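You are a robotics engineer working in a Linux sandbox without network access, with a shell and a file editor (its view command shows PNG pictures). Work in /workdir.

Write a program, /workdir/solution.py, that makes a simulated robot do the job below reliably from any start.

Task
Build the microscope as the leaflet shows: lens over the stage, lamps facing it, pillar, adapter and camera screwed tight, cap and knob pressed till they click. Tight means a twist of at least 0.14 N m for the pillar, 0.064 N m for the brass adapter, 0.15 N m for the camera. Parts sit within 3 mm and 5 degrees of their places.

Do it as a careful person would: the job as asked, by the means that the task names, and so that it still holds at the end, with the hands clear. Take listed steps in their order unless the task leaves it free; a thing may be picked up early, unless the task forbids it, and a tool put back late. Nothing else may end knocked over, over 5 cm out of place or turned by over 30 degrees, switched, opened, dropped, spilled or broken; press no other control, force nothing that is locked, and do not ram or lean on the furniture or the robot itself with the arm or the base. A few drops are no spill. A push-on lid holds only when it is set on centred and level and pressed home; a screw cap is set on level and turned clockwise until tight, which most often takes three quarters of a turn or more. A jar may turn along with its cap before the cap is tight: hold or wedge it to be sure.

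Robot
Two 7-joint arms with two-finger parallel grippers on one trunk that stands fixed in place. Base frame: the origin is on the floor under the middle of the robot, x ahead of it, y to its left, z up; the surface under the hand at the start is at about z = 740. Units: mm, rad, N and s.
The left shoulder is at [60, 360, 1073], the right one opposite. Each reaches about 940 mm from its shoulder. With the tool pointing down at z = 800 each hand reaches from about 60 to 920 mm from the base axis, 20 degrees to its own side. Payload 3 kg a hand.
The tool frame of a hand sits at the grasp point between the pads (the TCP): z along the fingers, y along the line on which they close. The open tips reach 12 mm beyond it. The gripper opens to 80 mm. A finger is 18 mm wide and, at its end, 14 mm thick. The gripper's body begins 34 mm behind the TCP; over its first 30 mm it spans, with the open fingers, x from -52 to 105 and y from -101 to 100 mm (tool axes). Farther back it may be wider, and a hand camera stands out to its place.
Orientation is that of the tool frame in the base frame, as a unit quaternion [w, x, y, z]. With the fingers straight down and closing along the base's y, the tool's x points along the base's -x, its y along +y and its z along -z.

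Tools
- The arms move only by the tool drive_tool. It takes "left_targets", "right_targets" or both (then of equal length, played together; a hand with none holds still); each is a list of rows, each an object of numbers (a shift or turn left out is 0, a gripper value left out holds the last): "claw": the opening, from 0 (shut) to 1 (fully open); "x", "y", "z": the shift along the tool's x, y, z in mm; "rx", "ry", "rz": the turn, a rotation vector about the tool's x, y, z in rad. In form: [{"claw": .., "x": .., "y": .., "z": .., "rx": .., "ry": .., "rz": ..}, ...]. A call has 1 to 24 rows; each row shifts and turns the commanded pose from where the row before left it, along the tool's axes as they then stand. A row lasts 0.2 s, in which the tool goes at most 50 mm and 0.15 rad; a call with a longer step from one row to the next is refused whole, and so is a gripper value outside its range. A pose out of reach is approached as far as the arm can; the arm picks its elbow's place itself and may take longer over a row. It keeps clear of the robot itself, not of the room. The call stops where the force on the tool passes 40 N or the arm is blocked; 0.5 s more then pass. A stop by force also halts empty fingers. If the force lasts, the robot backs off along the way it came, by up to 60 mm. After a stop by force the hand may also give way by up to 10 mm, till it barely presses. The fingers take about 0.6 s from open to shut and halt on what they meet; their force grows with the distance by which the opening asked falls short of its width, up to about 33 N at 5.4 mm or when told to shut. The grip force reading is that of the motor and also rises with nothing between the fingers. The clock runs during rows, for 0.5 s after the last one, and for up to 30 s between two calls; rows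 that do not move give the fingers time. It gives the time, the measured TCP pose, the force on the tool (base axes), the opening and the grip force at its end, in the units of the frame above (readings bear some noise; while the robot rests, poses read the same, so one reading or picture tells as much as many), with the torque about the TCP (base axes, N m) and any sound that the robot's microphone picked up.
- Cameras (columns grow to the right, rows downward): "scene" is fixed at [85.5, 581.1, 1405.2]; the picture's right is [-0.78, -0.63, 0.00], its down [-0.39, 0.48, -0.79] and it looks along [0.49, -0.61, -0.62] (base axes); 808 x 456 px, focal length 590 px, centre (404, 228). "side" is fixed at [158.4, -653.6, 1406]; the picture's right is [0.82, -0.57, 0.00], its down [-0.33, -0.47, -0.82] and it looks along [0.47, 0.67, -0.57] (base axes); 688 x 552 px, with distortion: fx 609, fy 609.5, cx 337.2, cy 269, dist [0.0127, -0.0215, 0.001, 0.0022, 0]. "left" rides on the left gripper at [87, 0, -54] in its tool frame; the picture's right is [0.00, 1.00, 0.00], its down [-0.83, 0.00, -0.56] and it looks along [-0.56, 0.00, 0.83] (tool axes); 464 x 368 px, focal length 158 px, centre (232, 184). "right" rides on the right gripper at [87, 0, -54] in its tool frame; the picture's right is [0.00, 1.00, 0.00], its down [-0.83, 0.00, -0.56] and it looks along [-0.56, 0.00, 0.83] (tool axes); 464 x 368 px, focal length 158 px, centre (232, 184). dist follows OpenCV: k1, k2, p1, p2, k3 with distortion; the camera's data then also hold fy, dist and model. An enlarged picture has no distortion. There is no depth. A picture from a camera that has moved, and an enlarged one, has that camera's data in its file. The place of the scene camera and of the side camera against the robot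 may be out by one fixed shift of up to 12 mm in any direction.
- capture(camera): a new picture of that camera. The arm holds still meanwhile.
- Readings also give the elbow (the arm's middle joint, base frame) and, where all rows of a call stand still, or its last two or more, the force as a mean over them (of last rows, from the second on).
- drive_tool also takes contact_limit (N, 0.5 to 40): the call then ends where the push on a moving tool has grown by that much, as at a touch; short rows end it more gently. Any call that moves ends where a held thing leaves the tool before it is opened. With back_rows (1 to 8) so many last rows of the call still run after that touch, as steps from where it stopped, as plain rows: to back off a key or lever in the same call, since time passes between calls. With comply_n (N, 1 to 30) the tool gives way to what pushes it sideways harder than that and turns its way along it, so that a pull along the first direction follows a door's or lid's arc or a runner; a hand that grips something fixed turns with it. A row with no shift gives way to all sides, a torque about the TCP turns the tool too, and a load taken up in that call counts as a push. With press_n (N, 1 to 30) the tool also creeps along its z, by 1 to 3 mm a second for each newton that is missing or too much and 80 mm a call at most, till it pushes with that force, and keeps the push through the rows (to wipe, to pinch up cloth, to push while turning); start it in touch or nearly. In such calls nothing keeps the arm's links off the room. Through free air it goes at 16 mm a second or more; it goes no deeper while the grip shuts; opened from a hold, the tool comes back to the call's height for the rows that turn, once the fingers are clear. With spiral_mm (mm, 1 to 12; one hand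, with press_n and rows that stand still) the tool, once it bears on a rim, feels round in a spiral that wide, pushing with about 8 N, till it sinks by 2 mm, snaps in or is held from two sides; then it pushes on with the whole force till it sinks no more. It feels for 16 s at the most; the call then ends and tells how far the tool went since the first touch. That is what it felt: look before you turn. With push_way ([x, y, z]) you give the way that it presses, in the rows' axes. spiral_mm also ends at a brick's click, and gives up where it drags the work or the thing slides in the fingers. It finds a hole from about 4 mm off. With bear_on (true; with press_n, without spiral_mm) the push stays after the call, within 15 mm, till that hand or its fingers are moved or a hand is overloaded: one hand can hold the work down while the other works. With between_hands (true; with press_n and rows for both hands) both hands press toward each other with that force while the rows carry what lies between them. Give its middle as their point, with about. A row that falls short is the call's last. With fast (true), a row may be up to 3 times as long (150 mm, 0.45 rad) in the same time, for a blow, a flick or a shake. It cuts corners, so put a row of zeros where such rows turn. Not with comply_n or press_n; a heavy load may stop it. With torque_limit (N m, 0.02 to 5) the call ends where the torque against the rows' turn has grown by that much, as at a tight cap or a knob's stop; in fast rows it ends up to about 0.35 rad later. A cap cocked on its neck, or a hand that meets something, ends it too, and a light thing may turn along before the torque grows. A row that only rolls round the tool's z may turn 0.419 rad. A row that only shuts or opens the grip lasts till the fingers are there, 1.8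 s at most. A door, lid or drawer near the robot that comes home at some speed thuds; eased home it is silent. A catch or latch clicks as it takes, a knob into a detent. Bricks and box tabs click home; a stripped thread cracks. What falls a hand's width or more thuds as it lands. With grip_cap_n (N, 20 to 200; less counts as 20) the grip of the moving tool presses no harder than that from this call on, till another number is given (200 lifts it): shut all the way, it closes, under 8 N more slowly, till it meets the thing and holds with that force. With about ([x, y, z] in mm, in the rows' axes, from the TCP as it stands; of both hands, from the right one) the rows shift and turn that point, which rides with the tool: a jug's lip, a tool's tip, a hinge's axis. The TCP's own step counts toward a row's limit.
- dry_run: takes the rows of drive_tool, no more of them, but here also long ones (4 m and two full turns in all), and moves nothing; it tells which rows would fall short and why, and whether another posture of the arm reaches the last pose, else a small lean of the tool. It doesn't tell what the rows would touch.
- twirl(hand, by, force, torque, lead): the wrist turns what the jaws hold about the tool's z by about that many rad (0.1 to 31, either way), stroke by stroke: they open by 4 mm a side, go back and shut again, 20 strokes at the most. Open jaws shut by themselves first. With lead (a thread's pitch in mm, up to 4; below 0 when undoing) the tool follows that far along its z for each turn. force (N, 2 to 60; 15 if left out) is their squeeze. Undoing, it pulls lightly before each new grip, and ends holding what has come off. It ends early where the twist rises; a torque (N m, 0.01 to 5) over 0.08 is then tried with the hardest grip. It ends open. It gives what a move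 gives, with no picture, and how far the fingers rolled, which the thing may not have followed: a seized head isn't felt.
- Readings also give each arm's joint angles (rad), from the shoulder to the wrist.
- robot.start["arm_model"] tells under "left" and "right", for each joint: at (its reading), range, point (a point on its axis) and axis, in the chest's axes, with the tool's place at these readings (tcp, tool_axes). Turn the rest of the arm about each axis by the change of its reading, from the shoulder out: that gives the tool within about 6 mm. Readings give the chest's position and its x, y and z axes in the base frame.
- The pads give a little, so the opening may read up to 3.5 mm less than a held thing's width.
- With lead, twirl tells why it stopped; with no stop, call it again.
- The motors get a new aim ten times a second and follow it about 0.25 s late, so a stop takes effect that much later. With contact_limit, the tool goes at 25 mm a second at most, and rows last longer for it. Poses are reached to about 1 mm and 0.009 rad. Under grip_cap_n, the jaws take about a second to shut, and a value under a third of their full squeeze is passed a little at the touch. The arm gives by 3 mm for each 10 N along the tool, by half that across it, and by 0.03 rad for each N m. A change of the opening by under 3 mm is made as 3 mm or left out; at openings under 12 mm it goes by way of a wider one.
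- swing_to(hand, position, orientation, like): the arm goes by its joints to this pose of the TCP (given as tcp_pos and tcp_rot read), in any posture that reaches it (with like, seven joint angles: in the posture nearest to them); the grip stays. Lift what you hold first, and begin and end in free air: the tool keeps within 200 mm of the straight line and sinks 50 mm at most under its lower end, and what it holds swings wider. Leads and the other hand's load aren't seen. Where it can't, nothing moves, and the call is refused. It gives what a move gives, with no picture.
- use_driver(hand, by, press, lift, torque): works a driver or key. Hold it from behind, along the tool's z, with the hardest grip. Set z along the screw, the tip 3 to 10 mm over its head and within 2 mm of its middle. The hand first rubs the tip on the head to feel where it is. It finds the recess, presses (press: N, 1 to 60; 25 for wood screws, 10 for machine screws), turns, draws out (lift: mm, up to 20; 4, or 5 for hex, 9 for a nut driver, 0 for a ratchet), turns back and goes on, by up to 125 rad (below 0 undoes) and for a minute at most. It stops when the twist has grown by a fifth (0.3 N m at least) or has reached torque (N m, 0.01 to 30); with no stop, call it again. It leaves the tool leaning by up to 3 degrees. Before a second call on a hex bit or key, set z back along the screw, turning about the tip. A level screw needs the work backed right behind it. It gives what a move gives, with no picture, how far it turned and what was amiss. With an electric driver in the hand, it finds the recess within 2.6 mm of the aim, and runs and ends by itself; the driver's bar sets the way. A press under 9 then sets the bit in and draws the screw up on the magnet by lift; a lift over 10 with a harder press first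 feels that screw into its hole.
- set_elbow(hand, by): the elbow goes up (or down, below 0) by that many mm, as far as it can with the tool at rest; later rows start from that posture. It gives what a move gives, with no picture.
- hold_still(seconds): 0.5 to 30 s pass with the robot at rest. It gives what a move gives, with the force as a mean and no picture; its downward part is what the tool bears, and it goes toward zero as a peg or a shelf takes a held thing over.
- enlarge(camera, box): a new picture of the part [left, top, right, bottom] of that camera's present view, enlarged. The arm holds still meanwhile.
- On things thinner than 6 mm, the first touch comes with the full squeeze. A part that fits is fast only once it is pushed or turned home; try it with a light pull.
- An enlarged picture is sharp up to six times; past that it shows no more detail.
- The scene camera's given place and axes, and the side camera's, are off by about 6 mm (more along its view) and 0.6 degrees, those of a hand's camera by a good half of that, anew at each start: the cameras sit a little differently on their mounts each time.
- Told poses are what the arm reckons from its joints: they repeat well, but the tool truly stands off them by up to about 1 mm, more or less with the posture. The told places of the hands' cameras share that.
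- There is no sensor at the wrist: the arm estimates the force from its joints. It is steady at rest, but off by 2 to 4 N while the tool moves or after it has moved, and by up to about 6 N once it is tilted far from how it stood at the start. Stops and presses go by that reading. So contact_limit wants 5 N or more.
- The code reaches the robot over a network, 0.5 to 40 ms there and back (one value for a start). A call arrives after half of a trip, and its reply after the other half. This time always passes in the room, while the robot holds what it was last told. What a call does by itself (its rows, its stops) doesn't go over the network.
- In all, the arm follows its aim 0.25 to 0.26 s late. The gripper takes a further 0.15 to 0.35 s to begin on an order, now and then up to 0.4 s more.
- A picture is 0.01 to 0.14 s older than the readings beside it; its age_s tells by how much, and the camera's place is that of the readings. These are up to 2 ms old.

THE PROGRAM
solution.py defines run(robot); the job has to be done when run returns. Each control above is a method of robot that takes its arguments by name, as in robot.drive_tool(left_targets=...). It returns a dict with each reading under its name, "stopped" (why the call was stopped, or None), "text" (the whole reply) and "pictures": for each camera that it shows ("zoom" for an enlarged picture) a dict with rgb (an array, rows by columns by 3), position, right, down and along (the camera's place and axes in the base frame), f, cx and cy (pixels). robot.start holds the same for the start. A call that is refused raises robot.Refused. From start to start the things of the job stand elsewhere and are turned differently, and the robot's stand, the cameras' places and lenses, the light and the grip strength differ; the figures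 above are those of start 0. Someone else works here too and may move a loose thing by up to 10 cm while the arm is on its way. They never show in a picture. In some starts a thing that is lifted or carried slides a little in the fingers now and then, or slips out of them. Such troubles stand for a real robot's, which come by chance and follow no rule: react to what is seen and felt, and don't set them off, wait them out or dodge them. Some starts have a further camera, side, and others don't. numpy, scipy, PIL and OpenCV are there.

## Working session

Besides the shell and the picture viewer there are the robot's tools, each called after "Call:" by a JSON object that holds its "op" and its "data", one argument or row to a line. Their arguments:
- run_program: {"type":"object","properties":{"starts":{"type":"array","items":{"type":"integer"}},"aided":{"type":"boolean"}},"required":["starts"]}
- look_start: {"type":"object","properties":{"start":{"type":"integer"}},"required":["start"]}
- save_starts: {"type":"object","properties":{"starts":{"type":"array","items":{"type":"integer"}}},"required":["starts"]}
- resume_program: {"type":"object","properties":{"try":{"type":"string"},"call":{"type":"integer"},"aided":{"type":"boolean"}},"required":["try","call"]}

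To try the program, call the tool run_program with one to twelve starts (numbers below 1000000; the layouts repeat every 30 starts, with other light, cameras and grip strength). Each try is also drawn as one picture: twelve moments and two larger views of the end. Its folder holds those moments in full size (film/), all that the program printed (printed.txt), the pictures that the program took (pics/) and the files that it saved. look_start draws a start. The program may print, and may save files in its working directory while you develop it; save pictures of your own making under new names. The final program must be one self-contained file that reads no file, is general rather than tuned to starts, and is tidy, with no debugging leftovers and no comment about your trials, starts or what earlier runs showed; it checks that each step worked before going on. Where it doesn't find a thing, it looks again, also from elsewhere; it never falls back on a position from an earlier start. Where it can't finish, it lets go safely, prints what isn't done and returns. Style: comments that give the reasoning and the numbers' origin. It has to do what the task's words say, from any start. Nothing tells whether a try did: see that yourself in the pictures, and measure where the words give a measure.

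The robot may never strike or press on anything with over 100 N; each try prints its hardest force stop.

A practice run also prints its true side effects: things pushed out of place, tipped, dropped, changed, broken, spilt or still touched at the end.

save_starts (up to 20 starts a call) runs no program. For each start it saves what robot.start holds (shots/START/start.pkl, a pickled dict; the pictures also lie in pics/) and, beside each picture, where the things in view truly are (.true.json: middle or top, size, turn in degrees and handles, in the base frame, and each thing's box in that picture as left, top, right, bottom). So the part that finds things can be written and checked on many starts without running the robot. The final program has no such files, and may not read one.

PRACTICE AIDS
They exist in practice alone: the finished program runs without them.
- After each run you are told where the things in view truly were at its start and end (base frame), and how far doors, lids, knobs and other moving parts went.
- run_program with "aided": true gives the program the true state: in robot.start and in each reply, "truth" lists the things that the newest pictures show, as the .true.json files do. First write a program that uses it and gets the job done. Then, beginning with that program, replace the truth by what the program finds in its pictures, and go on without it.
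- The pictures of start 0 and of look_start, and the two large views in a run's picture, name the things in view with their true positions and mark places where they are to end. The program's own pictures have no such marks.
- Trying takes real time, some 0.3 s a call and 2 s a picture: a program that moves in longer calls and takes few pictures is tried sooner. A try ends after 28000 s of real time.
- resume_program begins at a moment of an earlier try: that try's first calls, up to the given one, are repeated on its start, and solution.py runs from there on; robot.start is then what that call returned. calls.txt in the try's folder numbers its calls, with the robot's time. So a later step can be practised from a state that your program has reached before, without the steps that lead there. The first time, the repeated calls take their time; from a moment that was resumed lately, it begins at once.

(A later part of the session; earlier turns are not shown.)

```bash
cd /workdir; cat src/f_hand.py src/g_look.py
```

```text
# ----------------------------------------------------------------------------
# Moving the arms. The robot keeps clear of itself only, so each move is checked
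# here against all that is known to stand in the room.
# ----------------------------------------------------------------------------

FREE_AIR = 25.0  # room kept around a swinging hand, whose path is known only roughly
HORIZON = 60.0   # room beyond this is not told apart
ROW_SHIFT, ROW_TURN, ROWS = 40.0, 0.14, 24  # just under what drive_tool takes
PARKING = {"left": (400, 500, 1150), "right": (400, -500, 1150)}  # out of the other hand's way and view
# The robot's platform with its mast and the two arms' bases.
TRUNK = Model([Box((-200, 190), (-520, 520), (0, 745), BLACK), Cylinder(90, 740, 1800, BLACK, frame=pose((-50, 0, 0)))]
              + [Cylinder(190, 740, 1000, LIGHT, frame=pose((60, y, 0))) for y in (360, -360)])


class Trouble(Exception):
    """Something went wrong that a new look and a new try may mend."""


class Bump(Trouble):
    """The robot ended a move because the force on the tool passed its limit."""


class Rig:
    """The robot, its newest readings, and the things in the room."""

    def __init__(self, robot):
        self.robot, self.reading = robot, dict(robot.start)
        self.random = np.random.default_rng(0)
        self.clicks = 0
        self.things = [Thing("trunk", TRUNK, np.eye(4))]
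        self.hands = left, right = Hand(self, "left"), Hand(self, "right")
        left.other, right.other = right, left

    def call(self, control, **arguments):
        try:
            reply = getattr(self.robot, control)(**arguments)
        except self.robot.Refused as reason:
            raise Trouble(f"{control} was refused: {reason}") from None
        self.reading.update(reply)
        self.clicks += bool(re.search(r"heard:.*(snap|click)", reply["text"]))
        for hand in self.hands:
            if hand.held:
                hand.held.pose = hand.pose @ hand.hold
        return reply

    def rest(self, seconds=0.6):
        """The arms settle within about a second of a move's last row."""
        self.call("hold_still", seconds=seconds)

    def known(self, but=()):
        return [thing for thing in self.things if thing.pose is not None and not thing.astray and thing not in but]


def room_left(points, wanted, tools, things):
    """For each tool pose, the least gap between the things and points that ride with the tool."""
    tools = np.asarray(tools)
    middle = (points.min(0) + points.max(0)) / 2
    reach = np.linalg.norm(points - middle, axis=1).max() + HORIZON
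    middles = tools[:, :3, :3] @ middle + tools[:, :3, 3]
    room = np.full(len(tools), HORIZON)
    for thing in things:
        near = (thing.distance(middles, 0) < reach) & (room > -10)
        if near.any():
            placed = points @ tools[near, :3, :3].transpose(0, 2, 1) + tools[near, None, :3, 3]
            room[near] = np.minimum(room[near], (thing.distance(placed, HORIZON) - wanted).min(1))
    return room


class Hand:
    """One arm with its gripper, its camera, and what it holds."""

    def __init__(self, rig, side):
        self.rig, self.side, self.sign, self.other = rig, side, 1 if side == "left" else -1, None
        chest = pose(rig.reading["chest position"], np.transpose(rig.reading["chest axes"]))
        self.arm = Arm(rig.reading["arm_model"][side], chest)
        self.aim = self.pose              # the commanded pose, from which rows start
        self.wide = rig.reading["pictures"][side]                # the camera's data, not enlarged
        self.lens = inverse(self.pose) @ camera_pose(self.wide)  # its told pose in the tool frame
        self.mount = np.eye(4)            # its true pose in the told one
        self.cast = np.array([0, 0, 5.1])  # its colour cast and exposure, as MATERIALS counts them
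        self.held = self.hold = None      # the thing in the fingers, and its pose in the tool frame
        self.dock = None                  # where and how it was taken

    def read(self, name):
        return np.array(self.rig.reading[f"{self.side}_{name}"], float)

    @property
    def pose(self):
        return pose(self.read("tcp_pos"), Rotation.from_quat(np.roll(self.read("tcp_rot"), -1)).as_matrix())

    @property
    def posture(self):
        return self.read("joint angles")

    @property
    def width(self):
        return float(self.read("width"))

    # ---- Room

    def body(self, tool=None, posture=None, opening=None):
        """The hand and the arm as things, as they stand or as they would."""
        _, points, _ = self.arm.forward((self.posture if posture is None else posture)[None])
        joints, links = points[0, [0, 3, 4, 6]], []
        for a, b, radius in zip(joints, joints[1:], (80, 80, 60)):
            links.append(Cylinder(2 * radius, -0.7 * radius, np.linalg.norm(b - a) + 0.7 * radius, LIGHT,
                                  frame=pose(a, shortest_turn(Z, b - a))))
        shape = hand_shape(round(self.width if opening is None else opening))[0]
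        return [Thing("hand", shape, self.pose if tool is None else tool), Thing("arm", Model(links), np.eye(4))]

    def obstacles(self):
        return self.rig.known(but=[self.held]) + self.other.body()

    def room(self, tools, things, opening=None, load=None):
        """The room left at each pose for the hand, and for a load given as (model, pose in the tool frame)."""
        _, points, wanted = hand_shape(round(self.width if opening is None else opening))
        room = room_left(points, wanted, tools, things)
        if load:
            room = np.minimum(room, room_left(apply(load[1], load[0].shell), 0.0, tools, things))
        return room

    def arm_room(self, postures, things):
        centres, radii = self.arm.links(np.asarray(postures))
        return np.min([(thing.distance(centres, 150) - radii).min(1) for thing in things], axis=0)

    @property
    def load(self):
        return (self.held.model, self.hold) if self.held else None

    def way_out(self, tool, posture, way, things, opening=None, load=None):
        """The straight path from a pose into free air as (poses, postures), or None if it gets tighter on the way."""
        distances = np.r_[0:20:4, 20:330:12]
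        path = np.array([shifted(tool, unit(way) * d) for d in distances])
        room = self.room(path, things, opening, load)
        free = np.flatnonzero(room >= FREE_AIR + 3)
        if not len(free) or room[:free[0] + 1].min() < min(room[0] - 0.7, 1.5):
            return None
        path = path[:free[0] + 1]
        postures = self.arm.follow(posture, path)
        if postures is None:
            return None
        arm_room = self.arm_room(postures, things)
        return (path, postures) if arm_room.min() > min(arm_room[0] - 3, 0) else None

    # ---- Moves

    def _order(self, control, aim, **arguments):
        """Send a move and keep track of where the robot aims. Raises on the stops that nobody asked for."""
        reply = self.rig.call(control, **arguments)
        stop = reply["stopped"] or ""
        self.aim = self.pose if stop else aim
        if self.held and ("left the tool" in stop or self.width < 0.5 * self.dock.grip.width):
            raise self.lose()
        if "passed its limit" in stop or "blocked" in stop:
            raise Bump(f"the {self.side} hand ran into something")
        gap, twist = pose_gap(self.pose, self.aim)
        if "out of reach" in reply["text"] and (gap > 4 or twist > 0.05) or gap > 20:
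            self.aim = self.pose
            raise Trouble(f"the {self.side} hand fell {gap:.0f} mm short of its aim")
        return stop

    def lose(self):
        part, self.held = self.held, None
        part.astray = True
        return Trouble(f"the {part.name} slipped out of the {self.side} hand")

    def drive(self, rows, aim, **options):
        return self._order("drive_tool", aim, **{f"{self.side}_targets": rows}, **options)

    def follow(self, path, **options):
        """Pass through poses that lie a row apart. Gives the reason if a limit ended the move."""
        for first in range(0, len(path), ROWS):
            poses = [self.aim, *path[first:first + ROWS]]
            steps = [inverse(a) @ b for a, b in zip(poses, poses[1:])]
            rows = [dict(zip(("x", "y", "z", "rx", "ry", "rz"), np.r_[s[:3, 3], turn_vector(s[:3, :3])].round(5).tolist()))
                    for s in steps]
            stop = self.drive(rows, poses[-1], **options)
            if stop:
                return stop
        return ""

    def move(self, goal, step=ROW_SHIFT, linger=0, **options):
        """Go straight to a pose, and stay there for some rows."""
        start = self.aim
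        shift, spin = goal[:3, 3] - start[:3, 3], turn_vector(start[:3, :3].T @ goal[:3, :3])
        count = max(1, math.ceil(np.linalg.norm(shift) / step), math.ceil(np.linalg.norm(spin) / ROW_TURN))

        def between(share):
            return pose(start[:3, 3] + share * shift, start[:3, :3] @ turn(share * spin))

        stop = self.follow([between(min(1, (i + 1) / count)) for i in range(count + linger)], **options)
        if "row's line" in stop:  # after a touch the robot aims at the nearest point of its way
            self.aim = between((self.aim[:3, 3] - start[:3, 3]) @ shift / max(shift @ shift, 1e-6))
        return stop

    def grip(self, *openings):
        """Pass through openings. A knock of the fingers only halts them, and they would go on with the next move."""
        rows = [{"claw": min(1.0, opening / FULL_OPENING)} for opening in openings]
        for _ in range(2):
            with contextlib.suppress(Bump):
                return self.drive(rows, self.aim)
            rows = rows[-1:]
        self.drive([{"claw": min(1.0, (self.width + 8) / FULL_OPENING)}], self.aim)
        raise Trouble(f"the {self.side} hand's fingers are blocked")

    def shut_on(self, width):
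        """Shut in the least steps that the gripper makes, so that the first finger to touch doesn't knock the part."""
        self.grip(*[width + step for step in (6, 3, 0, -3) if width + step < self.width - 2], 0)

    def release(self, opening):
        """What is left of the arm's spring kicks the part, so it is kept caged between the pads for a moment."""
        width, self.held = self.width, None
        self.grip(width - 3, width, width + 3)
        self.rig.rest()
        self.grip(max(opening, width + 6))

    def swing(self, tool, posture):
        quaternion = np.roll(Rotation.from_matrix(tool[:3, :3]).as_quat(), 1)
        self._order("swing_to", tool, hand=self.side, position=tool[:3, 3].tolist(), orientation=quaternion.tolist(),
                    like=posture.tolist())

    def back_off(self, first=Z):
        """Leave a tight place in a straight line, the given way if that is clear."""
        things, back = self.obstacles(), -self.aim[:3, 2]
        for way in (first, Z, back, Z + back, Z - X, -X, Z + Y, Z - Y, Y, -Y):
            found = np.linalg.norm(way) > 0.1 and self.way_out(self.aim, self.posture, way, things, load=self.load)
            if found:
                if len(found[0]) > 1:
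                    self.move(found[0][-1], step=25)
                return
        self.move(shifted(self.aim, unit(first) * 60), step=10, contact_limit=10)

    def _leg(self, a, b, things, slack):
        """The way between two postures with all joints in step, as (poses, postures, room); None if it isn't clear."""
        postures = np.linspace(a, b, 3 + int(np.abs(b - a).max() / 0.05))
        tools = self.arm.forward(postures)[0]
        if self.arm_room(postures, things).min() < slack[1]:
            return None
        room = self.room(tools, things, load=self.load)
        return (tools, postures, room) if room.min() >= slack[0] else None

    def _route(self, goal):
        """Clear legs to a posture, by A* over raised copies of both ends and random postures near them."""
        things, ends = self.obstacles(), np.array([self.posture, goal])
        tools = self.arm.forward(ends)[0]
        slack = (min(FREE_AIR - 5, self.room(tools, things, load=self.load).min() - 2),
                 min(10, self.arm_room(ends, things).min() - 5))
        stops = list(ends) + [self.parked()[1]]
        for tool, posture in zip(tools, ends):
            for way in (Z, Z - X):
                raised = self.arm.follow(posture, [shifted(tool, way * d) for d in (50, 110, 190)])
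                stops += [] if raised is None else list(raised)
        for extra in (0, 40):
            blend = self.rig.random.uniform(size=(extra, 1))
            noise = self.rig.random.normal(size=(extra, 7)) * 0.35 - 0.25 * np.eye(7)[1]
            stops += list(np.clip(blend * ends[0] + (1 - blend) * ends[1] + noise, self.arm.low, self.arm.high))
            queue, reached = [(0.0, 0.0, 0, 0)], {}
            while queue and 1 not in reached:
                _, cost, stop, before = heapq.heappop(queue)
                leg = stop not in reached and (stop == 0 or self._leg(stops[before], stops[stop], things, slack))
                if leg:
                    reached[stop] = reached[before] + [leg] if stop else []
                    for i, posture in enumerate(stops):
                        so_far = cost + np.linalg.norm(posture - stops[stop]) + 0.2
                        heapq.heappush(queue, (so_far + np.linalg.norm(goal - posture), so_far, i, stop))
            if 1 in reached:
                return reached[1]
        raise Trouble(f"no clear way for the {self.side} arm")

    def travel(self, tool, posture):
        """Go through free air to a pose, in swings so short that a straight path would be clear as well."""
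        self.back_off()
        swings = []
        for tools, postures, room in self._route(posture):
            places, first = tools[:, :3, 3], 0
            while first < len(places) - 1:
                last = len(places) - 1
                while last > first + 1:
                    chord = np.linspace(places[first], places[last], last - first + 1)
                    bulge = np.linalg.norm(places[first:last + 1] - chord, axis=1)
                    if (bulge < 0.7 * room[first:last + 1]).all():
                        break
                    last -= 1
                swings.append((tools[last], postures[last]))
                first = last
        for stop in swings[:-1] + [(tool, posture)]:
            self.swing(*stop)

    @functools.lru_cache(maxsize=None)
    def parked(self):
        tool = pose(PARKING[self.side], tool_axes(0))
        return tool, self.arm.solve([tool])[0][0]

    def park(self):
        if pose_gap(self.pose, self.parked()[0])[0] > 20:
            self.travel(*self.parked())
# ----------------------------------------------------------------------------
# Looking. Only the hand cameras are used: they get close, and what is measured
# with a hand's own camera shares that arm's errors, which then cancel.
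# ----------------------------------------------------------------------------

LOOK_DISTANCES = (165, 210, 270, 340, 420)
SHARPEST_ZOOM = 6


def snap(hand, points, border):
    """A picture from where the hand stands, enlarged to the points and a border (mm) around them."""
    wide = hand.wide
    local = apply(inverse(hand.pose @ hand.lens @ hand.mount), points)
    depth = np.maximum(local[:, 2:], 20.0)
    pixels, pad = wide["f"] * local[:, :2] / depth + [wide["cx"], wide["cy"]], wide["f"] * border / depth
    size = np.array(wide["rgb"].shape[1::-1], float)
    low, high = np.clip((pixels - pad).min(0), 0, size), np.clip((pixels + pad).max(0), 0, size)
    span = size * max(((high - low) / size).max(), 1 / SHARPEST_ZOOM)
    corner = np.clip((low + high - span) / 2, 0, size - span)
    reply = hand.rig.call("enlarge", camera=hand.side, box=[round(v) for v in np.r_[corner, corner + span]])
    return View(reply["pictures"]["zoom"], hand)


def aimed(hand, target, yaw, tilt, distance):
    """The tool pose from which the camera looks straight at the target."""
    axes = tool_axes(yaw, tilt)
    return pose(target - axes @ apply(hand.lens, Z * distance), axes)


def take_stand(hand, tools, costs, subject=None):
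    """Go to the cheapest of the poses that is in free air and in reach, counting what it hides of the subject."""
    things = hand.obstacles()
    order = np.argsort(costs)
    best = (math.inf, None, None)
    for batch in np.array_split(order, math.ceil(len(order) / 12)):
        if costs[batch[0]] > best[0]:
            break
        batch = batch[hand.room(tools[batch], things, load=hand.load) >= FREE_AIR + 3]
        for i, postures in zip(batch, hand.arm.solve(tools[batch]) if len(batch) else []):
            for posture in postures[:1]:
                cost = costs[i] + hand.arm.strain(posture) + 0.15 * np.abs(posture - hand.posture).max()
                if subject:
                    cost += 4 * hidden_share(subject, apply(tools[i], EYE), things)
                if cost < best[0] and hand.arm_room([posture], things)[0] > 15:
                    best = (cost, tools[i], posture)
    if best[1] is None:
        raise Trouble(f"no place for the {hand.side} hand to look from")
    hand.travel(*best[1:])
    hand.rig.rest()


def hidden_share(subject, eye, things):
    points, normals, areas, _ = subject.model.samples
    points, normals = apply(subject.pose, points), normals @ subject.pose[:3, :3].T
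    weights = areas * np.maximum((normals * unit(eye - points)).sum(1), 0)
    return weights @ hidden(points, eye, [thing for thing in things if thing is not subject]) / weights.sum()


def look_from(hand, target, yaw, tilt, distance):
    """Stand for a look at a point, as near as can be to the given direction and distance."""
    options = np.array(list(itertools.product((0, -0.2, 0.2, -0.4, 0.4, -0.7, 0.7), (0, -0.15, 0.15, -0.3),
                                              (0, 30, 60, 100, 150))))
    tools = np.array([aimed(hand, target, *(option + [yaw, tilt, distance])) for option in options])
    take_stand(hand, tools, np.abs(options) @ [4, 8, 0.015])


def close_up(hand, thing, earlier=(), border=18.0):
    """A near picture of a thing, from another side than the earlier views."""
    middle = thing.middle
    options = np.array(list(itertools.product(np.arange(-180, 180, 15) * DEG, (0, 0.3, -0.25), LOOK_DISTANCES)))
    options = options[options[:, 2] > 1.9 * thing.model.radius]
    tools = np.array([aimed(hand, middle, *option) for option in options])
    costs = options[:, 2] / 120 + 0.8 * np.abs(options[:, 1] - 0.1)
    for view in earlier:
        costs += 2.5 * np.maximum(np.cos(options[:, 0] - heading(middle - view.pose[:3, 3])), 0)
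    take_stand(hand, tools, costs, thing)
    return snap(hand, apply(thing.pose, thing.model.shell), border)
```

```bash
cd /workdir; cat src/h_bench.py src/i_scout.py src/j_grips.py
```

```text
# ----------------------------------------------------------------------------
# Finding things on the bench
# ----------------------------------------------------------------------------

TABLE_HEIGHT = 740.0  # roughly, from the task; the foot's measured pose takes over once it is found
PART_AREA = ((-185, -390), (285, 400))  # where parts can lie, in the foot's frame
LEAFLET_AREA = ((180, -170), (360, 170))
SURE = 0.5  # share of its edges that a thing meets when it is truly there: right fits meet 0.6 to 1, wrong places 0.3
FAINT = 0.2  # merit under which a part counts as not seen
KIT = [("camera", CAMERA), ("cap", CAP), ("adapter", ADAPTER), ("focus arm", FOCUS_ARM), ("pillar", PILLAR),
       ("disc", DISC), ("lens", LENS), ("sleeve", SLEEVE), ("lamp", LAMP), ("lamp", LAMP), ("knob", KNOB)]


@functools.lru_cache(maxsize=None)
def resting_attitudes(model):
    """On each of its six sides or leaning, as over the board's edge; every 20 degrees."""
    found, leaning = [], [X - 2 * Z, 2 * X - Z] if model.round or len(model.alike) > 1 else []
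    for down, yaw in itertools.product([-Z, Z, X, -X, Y, -Y] + leaning, range(0, 360, 20)):
        attitude = turn(Z * yaw * DEG) @ shortest_turn(down, -Z)
        if all(model.twist(attitude, other) > 0.15 for other in found):
            found.append(attitude)
    return found


def square(middle, reach):
    return middle[:2] + reach * np.array([[-1, -1], [1, 1]])


class Bench:
    """The foot with all that is fixed around it, the leaflet, and the parts."""

    def __init__(self, rig):
        self.rig = rig
        self.foot, self.board, self.table = Thing("foot", FOOT), Thing("board", WORK_BOARD), Thing("table", TABLE)
        self.leaflet = Thing("leaflet", LEAFLET, margin=2.0)
        self.parts = [Thing(name, model) for name, model in KIT]
        self.fixed = [self.foot, self.board, self.table, self.leaflet]  # and the parts, once they are built in
        self.unseen = Thing("unseen room", None)
        rig.things += self.fixed + self.parts + [self.unseen]

    def scenery(self, but=()):
        return [thing for thing in self.rig.known(but) if thing in self.fixed + self.parts]

    def refit(self, thing, views):
        """Measure a thing that is in place anew: it may have been pushed, and each posture sees it a little off.
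        The foot takes along all that is built on it."""
        before = thing.pose
        spread = {FOOT: (2, 2, 0.6, 5e-4, 5e-4, 0.007), PILLAR: (1, 1, 0.6, 0.002, 0.002, 1e-4)}.get(
            thing.model, (2, 2, 0.8, 0.007, 0.007, 0.03))
        if fit_edges(thing, views, self.scenery(), spread, (3, 2, *FINE))[0] < SURE:
            guesses = [before] + [shifted(before, way * reach) for way in circle(8) for reach in (6, 13)]
            if self.best_fit(thing, guesses, views, spread) < SURE:
                thing.pose = before
        if thing is self.foot:
            for part in self.built():
                part.pose = thing.pose @ inverse(before) @ part.pose

    def built(self):
        return [part for part in self.parts if part in self.fixed]

    def area(self, box):
        """A box in the board's frame as one in the base frame."""
        corners = apply(self.board.pose, [(x, y, 0) for x, _ in box for _, y in box])
        return np.array([corners.min(0), corners.max(0)])[:, :2]

    def floor(self, points):
        """The height of the table, the board, the pedestal or the foot under each point."""
        local = apply(inverse(self.board.pose), points[..., :2] @ np.eye(2, 3) + self.board.pose[2, 3] * Z)
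        height = np.full(local.shape[:-1], TABLE_TOP)
        for solid, top in zip(WORK_BOARD.solids[:2] + FOOT.solids[:1], (BOARD_TOP, BOARD_TOP + 8, 0)):
            local[..., 2] = top - 1
            height[solid.distance(apply(solid.back, local)) < 0] = top
        return height + self.board.pose[2, 3]

    def find_level(self, model, views, box, height, yaws, step):
        """Where a large thing may stand level at a known height, the best pose first."""
        evidence = Evidence(views, [])
        guesses = sweep(evidence, model, [turn(Z * yaw) for yaw in yaws], box,
                        lambda points: np.full(points.shape[:-1], height), step, 6)
        found = [climb(evidence.judge(model, guess), guess, model.middle, (step, step, 0, 0, 0, 0.05), self.rig.random)
                 for guess in guesses]
        return [at for _, at in sorted(found, key=lambda entry: -entry[0])]

    def find_leaflet(self, views):
        """The leaflet only matters as an obstacle."""
        height = self.board.pose[2, 3] + TABLE_TOP - 1
        guesses = self.find_level(LEAFLET_ON_MAT, views, self.area(LEAFLET_AREA), height, np.arange(-24, 25, 3) * DEG, 8)
        if self.best_fit(self.leaflet, guesses, views, (10, 10, 0.3, 0.0005, 0.0005, 0.04), scale=2.2) < SURE:
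            raise Trouble("the leaflet was not found")

    def best_fit(self, thing, guesses, views, spread, scale=1.0, merit=lambda at: 0.0):
        """Fit the thing by its edges from each guess and keep the best; gives the share of its edges that met.
        As edges hold on to whatever lies nearest, the best fits are shaken and fitted again."""
        model, others = thing.model, self.scenery(but=[thing])
        for reaches, keep, shakes in (((5, 3, 1.8), 5, 3), ((4, 2.5, 1.5), 2, 5), ((4, 2.5, 1.5), 3, 0), (FINE, 1, 0)):
            fits = []
            for thing.pose in guesses:
                fits.append((*fit_edges(thing, views, others, spread, scale * np.array(reaches)), thing.pose))
            usual = np.median([count for _, count, _ in fits]) + 1
            # An edge that is met speaks for a pose as much as one that is missed speaks against it.
            fits.sort(key=lambda fit: (0.5 - fit[0]) * fit[1] / usual - merit(fit[2]))
            best = []
            for _, _, at in fits:
                if len(best) < keep and not any(model.alike_poses(at, other) for other in best):
                    best.append(at)
            guesses = best + [model.changed(at, 0.8 * likely_changes(spread) @ self.rig.random.normal(size=6))
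                              for at in best * shakes]
        thing.pose = guesses[0]
        return fits[0][0]

    def candidates(self, part, views, box, count):
        """Where the part may lie within a box, by its colours: (merit, pose), the best first."""
        model, evidence, found = part.model, Evidence(views, self.scenery(but=[part])), []

        def merit(poses):
            points = model.samples[0][::2] @ poses[:, :3, :3].transpose(0, 2, 1) + poses[:, None, :3, 3]
            gap = (points[..., 2] - self.floor(points)).min(1)
            return judge(poses) - 0.015 * np.maximum(gap - 2, 0) - 0.03 * np.maximum(-gap - 1, 0)

        step, swivel = float(np.clip(model.radius / 7, 4, 8)), min(0.25, 9 / model.radius)
        for guess in sweep(evidence, model, resting_attitudes(model), box, self.floor, step, count):
            judge = evidence.judge(model, guess)
            found.append(climb(merit, guess, model.middle, [4] * 3 + [swivel] * 3, self.rig.random))
        return sorted(found, key=lambda entry: -entry[0])

    def assign(self, parts, views, box):
        """Find the parts in views from afar. A small part's shape fits into a larger one's outline, so whichever
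        explains the most goes first, and those that wanted the same place look again."""
        def best(part):
            others, fits = self.scenery(but=[part]), []
            evidence, guesses = Evidence(views, others), [at for _, at in self.candidates(part, views, box, 8)]
            if part.model is PILLAR:  # standing, it mirrors the board and has no colour to be found by
                guesses.append(self.board.pose @ pose(PILLAR_PEG))
            for part.pose in guesses:
                showing = [view for view in views if view.inside(view.project(part.middle)[0])] or views[:1]
                share, _ = fit_edges(part, showing, others, (4, 4, 3, 0.15, 0.15, 0.15), (5, 3, 2, 1.5))
                fits.append((evidence.merit(part.model, part.pose) + share - 0.5, part.pose))
            part.pose = None
            return max(fits, key=lambda fit: fit[0])

        for part in parts:
            part.pose = None
        waiting = {part: best(part) for part in parts}
        while waiting:
            part = max(waiting, key=lambda p: waiting[p][0] * p.model.radius)
            merit, at = waiting.pop(part)
            if merit > FAINT:
                part.pose, part.margin, part.astray = at, 3.0, False
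                for other, (_, wanted) in waiting.items():
                    if part.distance(apply(wanted, other.model.shell), 5).min() < 2:
                        waiting[other] = best(other)

    def pinpoint(self, part, views):
        """Find the part within 25 mm of where it is believed to be. Gives the share of its edges that met.

        Colours hardly tell which way up a stubby part is, so every attitude that they allow is tried."""
        model, evidence = part.model, Evidence(views, self.scenery(but=[part]))
        found = self.candidates(part, views, square(part.middle, 25), 6)
        guesses = [model.changed(at, np.r_[0, 0, 0, flip * at[:3, 0]])
                   for at in [part.pose] + [at for _, at in found[:3]] for flip in (0, math.pi)]
        top, middle = found[0][0], apply(found[0][1], model.middle)
        tumbled = [pose(middle - a @ model.middle, a) for a in resting_attitudes(model)]
        guesses += [at for at in tumbled if evidence.merit(model, at) > top - (0.5 if at[2, 2] > 0.99 else 0.3)]
        return self.best_fit(part, guesses, views, np.repeat([4, min(0.25, 7 / model.radius)], 3),
                             merit=lambda at: 0.5 * evidence.merit(model, at) + 0.04 * at[2, 2])
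# ----------------------------------------------------------------------------
# Where to look
# ----------------------------------------------------------------------------

WORKSPACE = ((400, -250), (800, 300))  # where a foot could stand for both arms to work on it
# Room that may hold something before it has been looked at: parts as high as the pillar, and the leaflet behind them.
UNSEEN_TABLE = Model([Box((250, 700), (-1000, 1000), (600, 935), MAT), Box((700, 1200), (-1000, 1000), (600, 1015), MAT)])
UNSEEN_BENCH = Model([Box((-200, 215), (-1000, 1000), (-100, 165), MAT),
                      Box((0, 100), (-330, 330), (0, 300), MAT, frame=pose((185, 0, TABLE_TOP), turn(Y * 27 * DEG)))])


def explore(bench, attempt):
    """The first look round: the foot, the cameras' mounts, the leaflet, the parts. Each attempt looks from elsewhere."""
    rig, foot = bench.rig, bench.foot
    for thing in bench.fixed:
        thing.pose = None
    bench.unseen.model, bench.unseen.pose = UNSEEN_TABLE, np.eye(4)
    views = []
    for hand in rig.hands:
        hand.other.park()
        look_from(hand, np.array([580, hand.sign * (60 + 90 * attempt), TABLE_HEIGHT]), -0.5 * hand.sign, 0, 520)
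        views.append(View(rig.call("capture", camera=hand.side)["pictures"][hand.side], hand))
    at = bench.find_level(FOOT_ON_BOARD, views, WORKSPACE, TABLE_HEIGHT, np.arange(-30, 31, 6) * DEG, 14)[0]
    foot.pose = bench.board.pose = bench.table.pose = bench.unseen.pose = at
    bench.unseen.model = UNSEEN_BENCH

    # The foot seen from all round is the gauge for the cameras, which sit up to 8 mm off their told places.
    gauge, views = [], []
    for hand in rig.hands[::-1]:
        hand.other.park()
        for yaw, tilt, distance in ((40, 0, 340), (0, 25, 400), (0, -30, 320), (-45, 10, 340), (-95, 0, 340)):
            look_from(hand, foot.middle, hand.sign * (yaw + 7 * attempt) * DEG, tilt * DEG, distance)
            gauge.append(snap(hand, apply(at, FOOT.shell), 25))
            if tilt > 20:  # this one also sees the leaflet
                views.append(snap(hand, apply(at, [(x, y, z) for x, z in ((200, -24), (380, 240)) for y in (-310, 310)]), 0))
        views += scan(bench, hand)
    share, _ = fit_edges(foot, gauge, [], (10, 10, 10, 0.01, 0.01, 0.1), (20, 14, 10, 7, 5, 3, 2, 1.5, 1.2, 1), True)
    if share < SURE:
        raise Trouble("the foot was not found")
    bench.board.pose = bench.table.pose = foot.pose
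    bench.find_leaflet(views)
    bench.assign(bench.parts, views, bench.area(PART_AREA))
    bench.unseen.pose = None


def scan(bench, hand):
    """Views of the hand's half of the bench: four cells, each from two sides."""
    cells, views = [(-70, 90), (-70, 270), (145, 270), (145, 90)], []
    for yaw, order in ((-45, cells), (25, cells[::-1])):
        for x, y in order:
            views.append(look_over(hand, apply(bench.board.pose, (x, hand.sign * y, -10)), yaw, 105))
    return views


def look_over(hand, middle, yaw, reach):
    """A steep view of a square of the bench; the yaw is varied a little, so that no two searches see the same."""
    look_from(hand, middle, hand.sign * (yaw + hand.rig.random.uniform(-8, 8)) * DEG, -8 * DEG, 340)
    return snap(hand, middle + reach * np.array([X + Y, X - Y, Y - X, -X - Y]), 0)


def nearer_hands(rig, point):
    return sorted(rig.hands, key=lambda hand: -hand.sign * point[1])


def search(bench, part, everywhere):
    """Look for a part around where it was last, or for all the loose parts all over the bench."""
    if everywhere or part.pose is None:
        views = []
        for hand in bench.rig.hands:
            hand.other.park()
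            views += scan(bench, hand)
        bench.assign([p for p in bench.parts if p not in bench.fixed], views, bench.area(PART_AREA))
    else:
        middle, hand = np.append(part.middle[:2], bench.floor(part.middle)), nearer_hands(bench.rig, part.middle)[0]
        hand.other.park()
        views = [look_over(hand, middle, yaw, 150) for yaw in (-70, 0, 60)]
        bench.assign([part], views, square(middle, 150))


def close_ups(hand, thing, border=18.0, also=None):
    """Near pictures from two sides. Pictures of a second thing from the same places share their errors."""
    hand.other.park()
    views, others = [], []
    for _ in range(2):
        views.append(close_up(hand, thing, views, border))
        if also:
            others.append(snap(hand, apply(also.pose, also.model.shell), 15))
    return (views, others) if also else views


def locate(bench, part):
    """Measure a part's pose from near by. Where it isn't, search for it, farther each time."""
    for searches in range(4):
        if part.pose is not None and not part.astray:
            believed = part.pose
            if bench.pinpoint(part, close_ups(nearer_hands(bench.rig, part.middle)[0], part)) > SURE:
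                part.margin = 1.0
                return
            part.pose, part.astray = believed, True
        if searches < 3:
            search(bench, part, everywhere=searches > 0)
    raise Trouble(f"the {part.name} was not found")
# ----------------------------------------------------------------------------
# Grips, and the ways to and from them
# ----------------------------------------------------------------------------

# Where each part can be taken: a point between the pads, the width there, the yaws of the closing line, and the tilts
# with which it can be built in from there. Most parts go in from straight above, so that they can be pressed and
# turned. A lamp only drops in and may be held aslant; the sleeve is held from the side, as the pillar passes through.
ASLANT = range(-75, 76, 15)
BITES = {
    DISC: [((0, 0, 8), 58, [0], [0])],
    KNOB: [((0, 0, 11), 21.7, [0], [0])],
    PILLAR: [((0, 0, 151), 25, [0], [0]), ((0, 0, 95), 25, [0], [])],
    SLEEVE: [((0, 0, 60), 36, [0], [-90, -75, 75, 90]), ((0, 0, 25), 36, [0], [])],
    FOCUS_ARM: [((-PILLAR_X, 0, 8), 56, [0, 180], [0]), ((0, 0, 20), 42, [0, 180], [])],
    CAP: [((0, 0, 10), 30, [0], [0])],
    LENS: [((0, 0, 63), 50, [0], [0]), ((0, 0, 40), 39.8, [0], []), ((0, 0, 22), 39.8, [0], [])],
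    ADAPTER: [((0, 0, 19), 34, [0], [0]), ((0, 0, 6), 34, [0], [])],
    CAMERA: [((0, 0, 32), 44, [0], [0]), ((0, 0, 19), 44, [0], [])],
    LAMP: [((0, 0, 50), 17.5, [0, 180], ASLANT), ((0, 0, 23), 17.5, [0, 90, 180, 270], ASLANT)]}
LEAST_ROOM = 0.8  # between the open fingers and anything else; they have to reach to a millimetre from the ground
STEEPEST = 80 * DEG  # beyond this lean of the tool the wrist meets the table


class Grip:
    """A way to hold a part: the tool's pose in the part's frame."""

    def __init__(self, tool, width, tilt=0, cost=0.0, builds=False):
        self.tool, self.width, self.tilt, self.cost, self.builds = tool, width, tilt, cost, builds


@functools.lru_cache(maxsize=None)
def grips(model):
    """Each bite with the tool tilted every 15 degrees about the closing line, and drawn back by up to 10 mm."""
    found = []
    for point, width, yaws, building in BITES[model]:
        _, hand, wanted = hand_shape(round(width + 2))
        for yaw, tilt, back in itertools.product(yaws, range(-165, 181, 15), (0, 2.5, 5, 7.5, 10)):
            axes = tool_axes(yaw * DEG, tilt * DEG)
            tool = pose(point - back * axes[:, 2], axes)
            if (model.distance(apply(tool, hand)) - wanted).min() > 0:
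                found.append(Grip(tool, width, tilt, 0.04 * abs(back - 4), tilt in building))
    return found


def twins(model, at):
    """The poses that can't be told from this one; a round part's first has its y level, for fingers to close along."""
    spins = [0.0]
    if model.round:
        spins = heading(at[2]) * (abs(at[2, 2]) < 0.99) + np.arange(0, 360, 15) * DEG
    return [at @ pose(model.middle, turn(Z * spin) @ same) @ pose(-model.middle) for same in model.alike for spin in spins]


class Dock:
    """A hand at a part. Its straight ways, with open fingers and with the part, end at a (pose, posture) in free air."""

    def __init__(self, hand, at, grip, opening, posture, empty, loaded, cost):
        self.hand, self.at, self.grip, self.opening, self.posture, self.cost = hand, at, grip, opening, posture, cost
        self.empty, self.loaded = [way and (way[0][-1], way[1][-1]) for way in (empty, loaded)]


def find_dock(hand, part, at, grip, lift=True, also=()):
    """The dock for a part at a pose, or None if there is no room or no reach. The other hand is taken to be away."""
    tool, things = at @ grip.tool, hand.rig.known(but=[part]) + list(also)
    for spare in (14, 8):
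        opening = min(grip.width + spare, FULL_OPENING)
        room, higher = hand.room([tool, shifted(tool, 8 * Z)], things, opening)
        if room >= LEAST_ROOM:
            break
    if room < LEAST_ROOM or hand.room([tool], things, grip.width)[0] < LEAST_ROOM:
        return None
    with_part = things + [Thing(part.name, part.model, at)]
    for posture in hand.arm.solve([tool])[0]:
        if hand.arm_room([posture], things)[0] < 0:
            continue
        empty = (hand.way_out(tool, posture, -tool[:3, 2], with_part, opening)
                 or hand.way_out(tool, posture, Z, with_part, opening))
        loaded = empty and lift and hand.way_out(tool, posture, Z, things, grip.width, (part.model, inverse(grip.tool)))
        if empty and (loaded or not lift):
            # The ground is always near, so the room to the sides is judged a little higher up.
            cost = hand.arm.strain(posture) + 0.25 * max(0, 9 - higher) + 0.1 * (14 - spare)
            return Dock(hand, at, grip, opening, posture, empty, loaded, cost)
    return None


def docks(hand, part, options, wanted=lambda grip: True, lift=True):
    """The docks for options (pose, grip, cost), the best first; each is worked out only when its turn may have come."""
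    queue = []
    for i, (at, grip, cost) in enumerate(options):
        axes = at[:3, :3] @ grip.tool[:3, :3]
        if -axes[2, 2] > math.cos(STEEPEST):
            queue.append((cost + grip.cost + 0.8 * math.acos(min(1, -axes[2, 2])) + 0.2 * (1 - axes[1, 1]), i, None))
    heapq.heapify(queue)
    while queue:
        cost, i, dock = heapq.heappop(queue)
        if dock:
            yield dock
        elif wanted(options[i][1]):
            dock = find_dock(hand, part, *options[i][:2], lift)
            if dock:
                heapq.heappush(queue, (cost + max(0, dock.cost - 0.15), i, dock))


def pick_ups(hand, part, at, wanted=lambda grip: True, lift=True):
    options = [(twin, grip, 0) for twin in twins(part.model, at) for grip in grips(part.model)]
    return docks(hand, part, options, wanted, lift)
```

```bash
cd /workdir; cat src/k_handle.py src/l_steps.py src/m_fetch.py
```

```text
# ----------------------------------------------------------------------------
# Taking, putting down and handing over
# ----------------------------------------------------------------------------

TOUCH = 8.0  # N; the force reading is off by up to 4 N while the arm moves


def glance(bench, hand, part, shift, twist):
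    """Measure anew, from where the hand stands, a part that may be off by that much. Gives whether it was there."""
    hand.rig.rest()
    view, before = snap(hand, apply(part.pose, part.model.shell), 20), part.pose
    share, _ = fit_edges(part, [view], bench.scenery(), np.repeat([shift, twist], 3), (2 * shift + 1, 2, *FINE))
    if share < 0.8 * SURE:
        part.pose = before
    return share >= 0.8 * SURE


def take(bench, part, dock):
    """Close the fingers on the part, after a last look: it may have been moved while the arm was on its way."""
    hand, giver = dock.hand, dock.hand.other
    part.pose = dock.at
    if giver.held is part:
        giver.hold = inverse(giver.pose) @ part.pose
    hand.back_off()
    hand.grip(dock.opening)
    hand.travel(*dock.empty)
    if not glance(bench, hand, part, 1.2, min(0.02, 0.6 / part.model.radius)):
        raise Trouble(f"the {part.name} is not where it was")
    at = part.pose
    tool = at @ dock.grip.tool
    hand.move(shifted(dock.empty[0], (tool - dock.at @ dock.grip.tool)[:3, 3]))
    hand.move(tool, contact_limit=TOUCH)
    if pose_gap(hand.pose, tool)[0] > 3:
        raise Trouble(f"the fingers met something on their way to the {part.name}")
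    # The closing pads draw the part to their middle.
    hold = inverse(hand.pose) @ at
    hold[1, 3] -= apply(hold, dock.grip.tool[:3, 3])[1]
    hand.shut_on(dock.grip.width)
    if not -4.5 < hand.width - dock.grip.width < 2:  # the pads give by up to 3.5 mm
        hand.grip(dock.opening)
        raise Trouble(f"the fingers closed on something other than the {part.name}")
    hand.held, hand.hold, hand.dock, giver.held = part, hold, dock, None


def lift(hand):
    hand.move(shifted(hand.aim, 10 * Z), step=5)
    hand.move(shifted(hand.aim, (hand.dock.loaded[0][2, 3] - hand.aim[2, 3]) * Z), step=25)


def check_hold(bench, hand):
    """Measure how the part lies in the fingers. Gives whether it has slid so far that the grip is another one.

    Between the pads it is freest to slide along them and to pivot about the closing line."""
    part, tool, dock = hand.held, hand.pose, hand.dock
    model, expected = part.model, part.pose
    lever = part.middle - tool[:3, 3]
    shifts = [np.r_[axis * size, 0, 0, 0] for axis, size in zip(tool[:3, :3].T, (2, 1, 2))]
    turns = [np.r_[np.cross(axis, lever), axis] * size for axis, size in zip(tool[:3, :3].T, (0.02, 0.05, 0.02))]
    spread = np.transpose(shifts + turns)
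    hand.rig.rest()
    share, _ = fit_edges(part, [snap(hand, apply(expected, model.shell), 20)], bench.scenery(), spread, (4, 2.5, *FINE))
    if share < SURE + 0.2:
        guesses = [tool @ pose(slide, turn(Y * angle * DEG)) @ hand.hold
                   for angle in range(-72, 73, 8) for slide in (0 * Z, 7 * Z, 7 * X, -7 * X)]
        views = [snap(hand, apply(expected, model.shell), 20 + 0.5 * model.radius)]
        share = bench.best_fit(part, [part.pose] + guesses, views, spread)
    if share < (0.8 if model.alike_poses(part.pose, expected, 3, 0.06) else 1.05) * SURE:
        part.pose = expected
        raise Trouble(f"it doesn't show how the {part.name} lies in the fingers")
    hand.hold = inverse(tool) @ part.pose
    if model.alike_poses(hand.hold, inverse(dock.grip.tool), 3.5, 0.06):
        return False
    builds = dock.grip.builds and model.twist(hand.hold[:3, :3], dock.grip.tool[:3, :3].T) < 15 * DEG
    dock.grip = Grip(inverse(hand.hold), dock.grip.width, builds=builds)
    return True


def carry(bench, hand, places):
    """Bring the held part over the best of its places, which depend on the grip; plan anew if it slides on the way."""
    for _ in range(4):
        dock = next(docks(hand, hand.held, places(hand.dock.grip)), None)
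        if not dock:
            break
        hand.dock = dock
        hand.other.park()
        hand.travel(*dock.loaded)
        if not check_hold(bench, hand):
            return dock
    raise Trouble(f"there is no way to put the {hand.held.name} in its place")


def let_go(hand):
    hand.move(hand.pose, linger=1)  # aiming at where it stands eases the arm
    hand.release(hand.dock.opening)
    hand.back_off(-hand.aim[:3, 2])


def put_down(bench, hand, spots):
    """Rest the held part at one of the poses, feeling for the ground."""
    dock = carry(bench, hand, lambda grip: [(at, grip, 0.002 * i) for i, at in enumerate(spots)])
    tool = dock.at @ inverse(hand.hold)
    hand.move(shifted(tool, 10 * Z), step=25)
    hand.move(shifted(tool, -3 * Z), step=2, contact_limit=0.75 * TOUCH)
    let_go(hand)


def free_spots(bench, part):
    """Upright poses on the bare board with a finger's room all round, near and roomy ones first."""
    model, things, found = part.model, bench.rig.known(but=[part]), []
    radius = np.linalg.norm((model.shell - model.middle)[:, :2], axis=1).max()
    rim, base = circle(16), model.middle * [1, 1, 0]
    for x, y in itertools.product(np.arange(-110, 141, 25), np.arange(-275, 276, 25)):
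        middle = apply(bench.board.pose, (x, y, BOARD_TOP))
        if np.abs(bench.floor(middle + rim * (radius + 5)) - middle[2]).max() < 1:
            probes = [np.vstack([middle + rim * r + 7 * Z for r in np.linspace(0, radius + room, 6)]) for room in (12, 40)]
            clear = [min(thing.distance(probe, 10).min() for thing in things) > 6 for probe in probes]
            if clear[0]:
                found.append((np.linalg.norm(middle - part.middle) + 120 * (not clear[1]), pose(middle - base)))
    return [at for _, at in sorted(found, key=lambda entry: entry[0])]


def spun(model, at):
    """The pose turned about the upright through the part's middle, every 30 degrees."""
    return [model.changed(at, np.r_[np.zeros(5), yaw * DEG]) for yaw in range(0, 360, 30)]


def fits_beside(grip, other):
    """Whether two hands can hold a part with these grips, and open."""
    shapes = [hand_shape(round(g.width + 10)) for g in (grip, other)]
    between = inverse(grip.tool) @ other.tool
    return all((model.distance(apply(t, points)) - wanted).min() > 3
               for (model, _, _), (_, points, wanted), t in zip(shapes, shapes[::-1], (between, inverse(between))))


def find_meeting(bench, giver, part, grip, other):
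    """Docks for both hands at a part in the air. The tools form a V, low over the board in case the part falls."""
    taker, things = giver.other, bench.rig.known(but=[part])
    across = unit(grip.tool[:3, 2] - other.tool[:3, 2])
    down = unit(grip.tool[:3, 2] + other.tool[:3, 2] - 0.01 * np.cross(across, np.cross(across, grip.tool[:3, 0])))
    level = (np.column_stack([giver.sign * X, -giver.sign * Y, -Z]) @ np.array([np.cross(across, down), across, down]))
    options = np.array(list(itertools.product((-70, 10), (-200, -100, 0, 100), (130, 190, 250, 310),
                                              (0, -0.3, 0.3), (0, -0.5, -1.0, 0.4), (0, -0.4, 0.4))))
    places = apply(bench.board.pose, options[:, :3])
    costs = options[:, 2] / 150 + np.abs(places[:, 1]) / 200 + np.abs(options[:, 3:]).sum(1) * 0.6
    found = []
    for i in np.argsort(costs)[:500]:
        rotation = turn(options[i, 3:]) @ level
        at = pose(places[i] - rotation @ part.model.middle, rotation)
        if min(giver.room([at @ g.tool], things, g.width + 14, (part.model, inverse(g.tool)))[0]
               for g in (grip, other)) < FREE_AIR + 3:
            continue
        for posture in giver.arm.solve([at @ grip.tool])[0][:1]:
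            taking = find_dock(taker, part, at, other, False, giver.body(at @ grip.tool, posture, grip.width))
            giving = taking and find_dock(giver, part, at, grip, False,
                                          taker.body(at @ other.tool, taking.posture, other.width))
            if giving:
                found.append((costs[i] + giver.arm.strain(giving.posture) + taker.arm.strain(taking.posture), giving, taking))
        if len(found) == 6:
            break
    return min(found, key=lambda entry: entry[0])[1:] if found else None


def hand_over(bench, giving, taking):
    giver, part = giving.hand, giving.hand.held
    giver.travel(giving.at @ giving.grip.tool, giving.posture)
    if check_hold(bench, giver):
        raise Trouble(f"the {part.name} has slid in the fingers")
    giver.move(giving.at @ inverse(giver.hold))
    take(bench, part, taking)
    giver.release(giving.opening)
    giver.move(shifted(giver.aim, (giving.empty[0] - giving.at @ giving.grip.tool)[:3, 3]), step=20)
    giver.park()


def lay_aside(bench, hand):
    hand.back_off()
    put_down(bench, hand, [at for spot in free_spots(bench, hand.held)[:10] for at in spun(hand.held.model, spot)])
# ----------------------------------------------------------------------------
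# The leaflet's steps
# ----------------------------------------------------------------------------

RIDERS = (FOCUS_ARM, LENS, ADAPTER, CAMERA)  # the focus arm swings freely about the pillar, and these with it
SLIDES = {SLEEVE: (0, 10, 20, 30), LAMP: (0, 3, 6)}  # heights over the seat at which these may be left to slide home


class Step:
    """A part and its seat in the frame of its mate. Entry is the height over the seat at which the two first meet.

    Click is the force that presses the part home. A thread is (length, turns, push, twist): the part is turned with
    that push till the twist has grown by that much."""

    def __init__(self, part, mate, seat, entry, click=None, thread=None):
        self.part, self.mate, self.offset, self.entry, self.click, self.thread = part, mate, seat, entry, click, thread
        self.free = part.model.round or bool(thread)  # it may sit at any yaw
        self.fast = False  # it has clicked or come tight

    @property
    def seat(self):
        return self.mate.pose @ self.offset

    def seat_near(self, at):
        """The seat, turned to the yaw of the given pose if that is free."""
        seat = self.seat
        return pose(seat[:3, 3], shortest_turn(at[:3, 2], seat[:3, 2]) @ at[:3, :3]) if self.free else seat

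    def places(self, grip):
        """Options for docks at the seat. On the focus arm the pads close across the arm, so that they centre it."""
        model, seat = self.part.model, self.seat
        yaws = range(0, 360, 15) if self.free else [0]
        if self.free and model in RIDERS:
            yaws = 90 - heading(grip.tool[:3, 1]) / DEG + np.array([0, 180])
        return [(seat @ pose(height * Z, turn(Z * yaw * DEG)), grip, 0.4 * i)
                for yaw in yaws for i, height in enumerate(SLIDES.get(model, [0])) if grip.builds]

    def misfit(self):
        """How the part lies to its seat: off the axis, above it, and the angle. The focus arm's swing is left out."""
        model, seat = self.part.model, self.seat
        off = max((inverse(seat) @ twin for twin in twins(model, self.part.pose)), key=lambda t: t[2, 2])
        angle = angle_between(off[:3, 2], Z) if self.free or model is FOCUS_ARM else pose_gap(np.eye(4), off)[1]
        return math.hypot(off[0, 3], off[1, 3]), off[2, 3], angle

    def engaged(self):
        """Whether the part is on its mate, if perhaps not home."""
        aside, above, angle = self.misfit()
        return aside < 3 and -3 < above < min(self.entry - 2, 30) and angle < 8 * DEG


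def leaflet_steps(bench):
    """The leaflet's order. The seats follow from the parts' sizes, the threads' turns from their length and pitch.

    The lens turns in its ring unless it is pushed down, by 0.011 N m for each newton: 27 N hold it against
    0.3 N m, twice what the camera needs, and beyond that it slips, which spares the threads."""
    foot, part = bench.foot, {p.name: p for p in bench.parts}
    lamps = sorted((p for p in bench.parts if p.model is LAMP), key=lambda p: 0 if p.pose is None else -p.middle[1])
    pillar = part["pillar"]
    return [Step(part["disc"], foot, pose(-4.7 * Z), 4.7),
            *[Step(lamp, foot, pose((0, side * SOCKET_Y, 1.5), turn(-side * 90 * DEG * Z)), 13.5)
              for lamp, side in zip(lamps, (1, -1))],
            Step(part["knob"], foot, pose((*SHAFT, 2)), 9, click=18),
            Step(pillar, foot, pose((PILLAR_X, 0, 4)), 11.6, thread=(6, 4, 8, 0.3)),
            Step(part["sleeve"], pillar, np.eye(4), 178),
            Step(part["focus arm"], pillar, pose(70 * Z), 108),
            Step(part["cap"], pillar, pose(170 * Z), 8, click=20),
            Step(part["lens"], part["focus arm"], pose((-PILLAR_X, 0, RING_TOP - 55)), 55),
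            Step(part["adapter"], part["lens"], pose(67 * Z), 6, thread=(2, 3, 27, 0.22)),
            Step(part["camera"], part["adapter"], pose(30 * Z), 6, thread=(2, 3, 27, 0.22))]
# ----------------------------------------------------------------------------
# Getting a part into a grip from which it can be built in
# ----------------------------------------------------------------------------

def pick_up(bench, part, dock):
    dock.hand.other.park()
    take(bench, part, dock)
    lift(dock.hand)
    check_hold(bench, dock.hand)
    return dock.hand


def fetch(bench, step):
    """Take the part with a grip from which it can be built in: at once if it lies well, else after standing it
    upright on the board, else by passing it to the other hand. Gives the hand that has it."""
    part, model = step.part, step.part.model

    @functools.lru_cache(maxsize=None)
    def builds(hand, grip):
        return grip.builds and any(find_dock(hand, part, at, grip) for at, _, _ in step.places(grip)
                                   if (at @ grip.tool)[2, 2] < -math.cos(STEEPEST))

    def at_once(hand, at):
        return next(pick_ups(hand, part, at, functools.partial(builds, hand)), None)

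    def by_standing(hand):
        spots = (spot for spot in free_spots(bench, part)[:40] if at_once(hand, spot) or at_once(hand.other, spot))
        picks = pick_ups(hand, part, part.pose, lambda grip: abs(grip.tilt) <= 60)
        picks = list({dock.grip: dock for dock in list(itertools.islice(picks, 8))[::-1]}.values())[::-1]
        for spot in itertools.islice(spots, 8 if picks else 0):
            for dock in picks:
                if next(docks(hand, part, [(at, dock.grip, 0) for at in spun(model, spot)]), None):
                    return dock, spun(model, spot)

    @functools.lru_cache(maxsize=None)
    def partners(hand, grip):
        spins = [pose(rotation=turn(Z * yaw * DEG)) for yaw in (range(0, 360, 90) if step.free else [0])]
        found = [(spin, own) for own in sorted(grips(model), key=lambda g: g.cost + abs(g.tilt) / 60) for spin in spins
                 if own.builds and fits_beside(grip, Grip(spin @ own.tool, own.width)) and builds(hand.other, own)]
        return found[:3]

    def by_passing(hand):
        for dock in itertools.islice(pick_ups(hand, part, part.pose, functools.partial(partners, hand)), 6):
            for spin, own in partners(hand, dock.grip):
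                meeting = find_meeting(bench, hand, part, dock.grip, Grip(spin @ own.tool, own.width))
                if meeting:
                    meeting[1].at, meeting[1].grip = meeting[1].at @ spin, own
                    return dock, meeting

    def first(way):
        return next(filter(None, map(way, nearer_hands(bench.rig, part.middle))), None)

    for _ in range(3):
        if dock := first(lambda hand: at_once(hand, part.pose)):
            return pick_up(bench, part, dock)
        if model is not LAMP and (plan := first(by_standing)):  # a lamp would have to balance on its plug
            put_down(bench, pick_up(bench, part, plan[0]), plan[1])
            locate(bench, part)
        elif plan := first(by_passing):
            hand = pick_up(bench, part, plan[0])
            hand_over(bench, *plan[1])
            return hand.other
        else:
            break
    raise Trouble(f"there is no way to take the {part.name}")


def regrip(bench, step):
    """Take a part that is on its mate already, to press or turn it home."""
    for hand in nearer_hands(bench.rig, step.part.middle):
        for dock in pick_ups(hand, step.part, step.part.pose, lambda grip: grip.builds, lift=False):
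            hand.other.park()
            take(bench, step.part, dock)
            return hand
    raise Trouble(f"there is no way to take the {step.part.name} where it sits")
```

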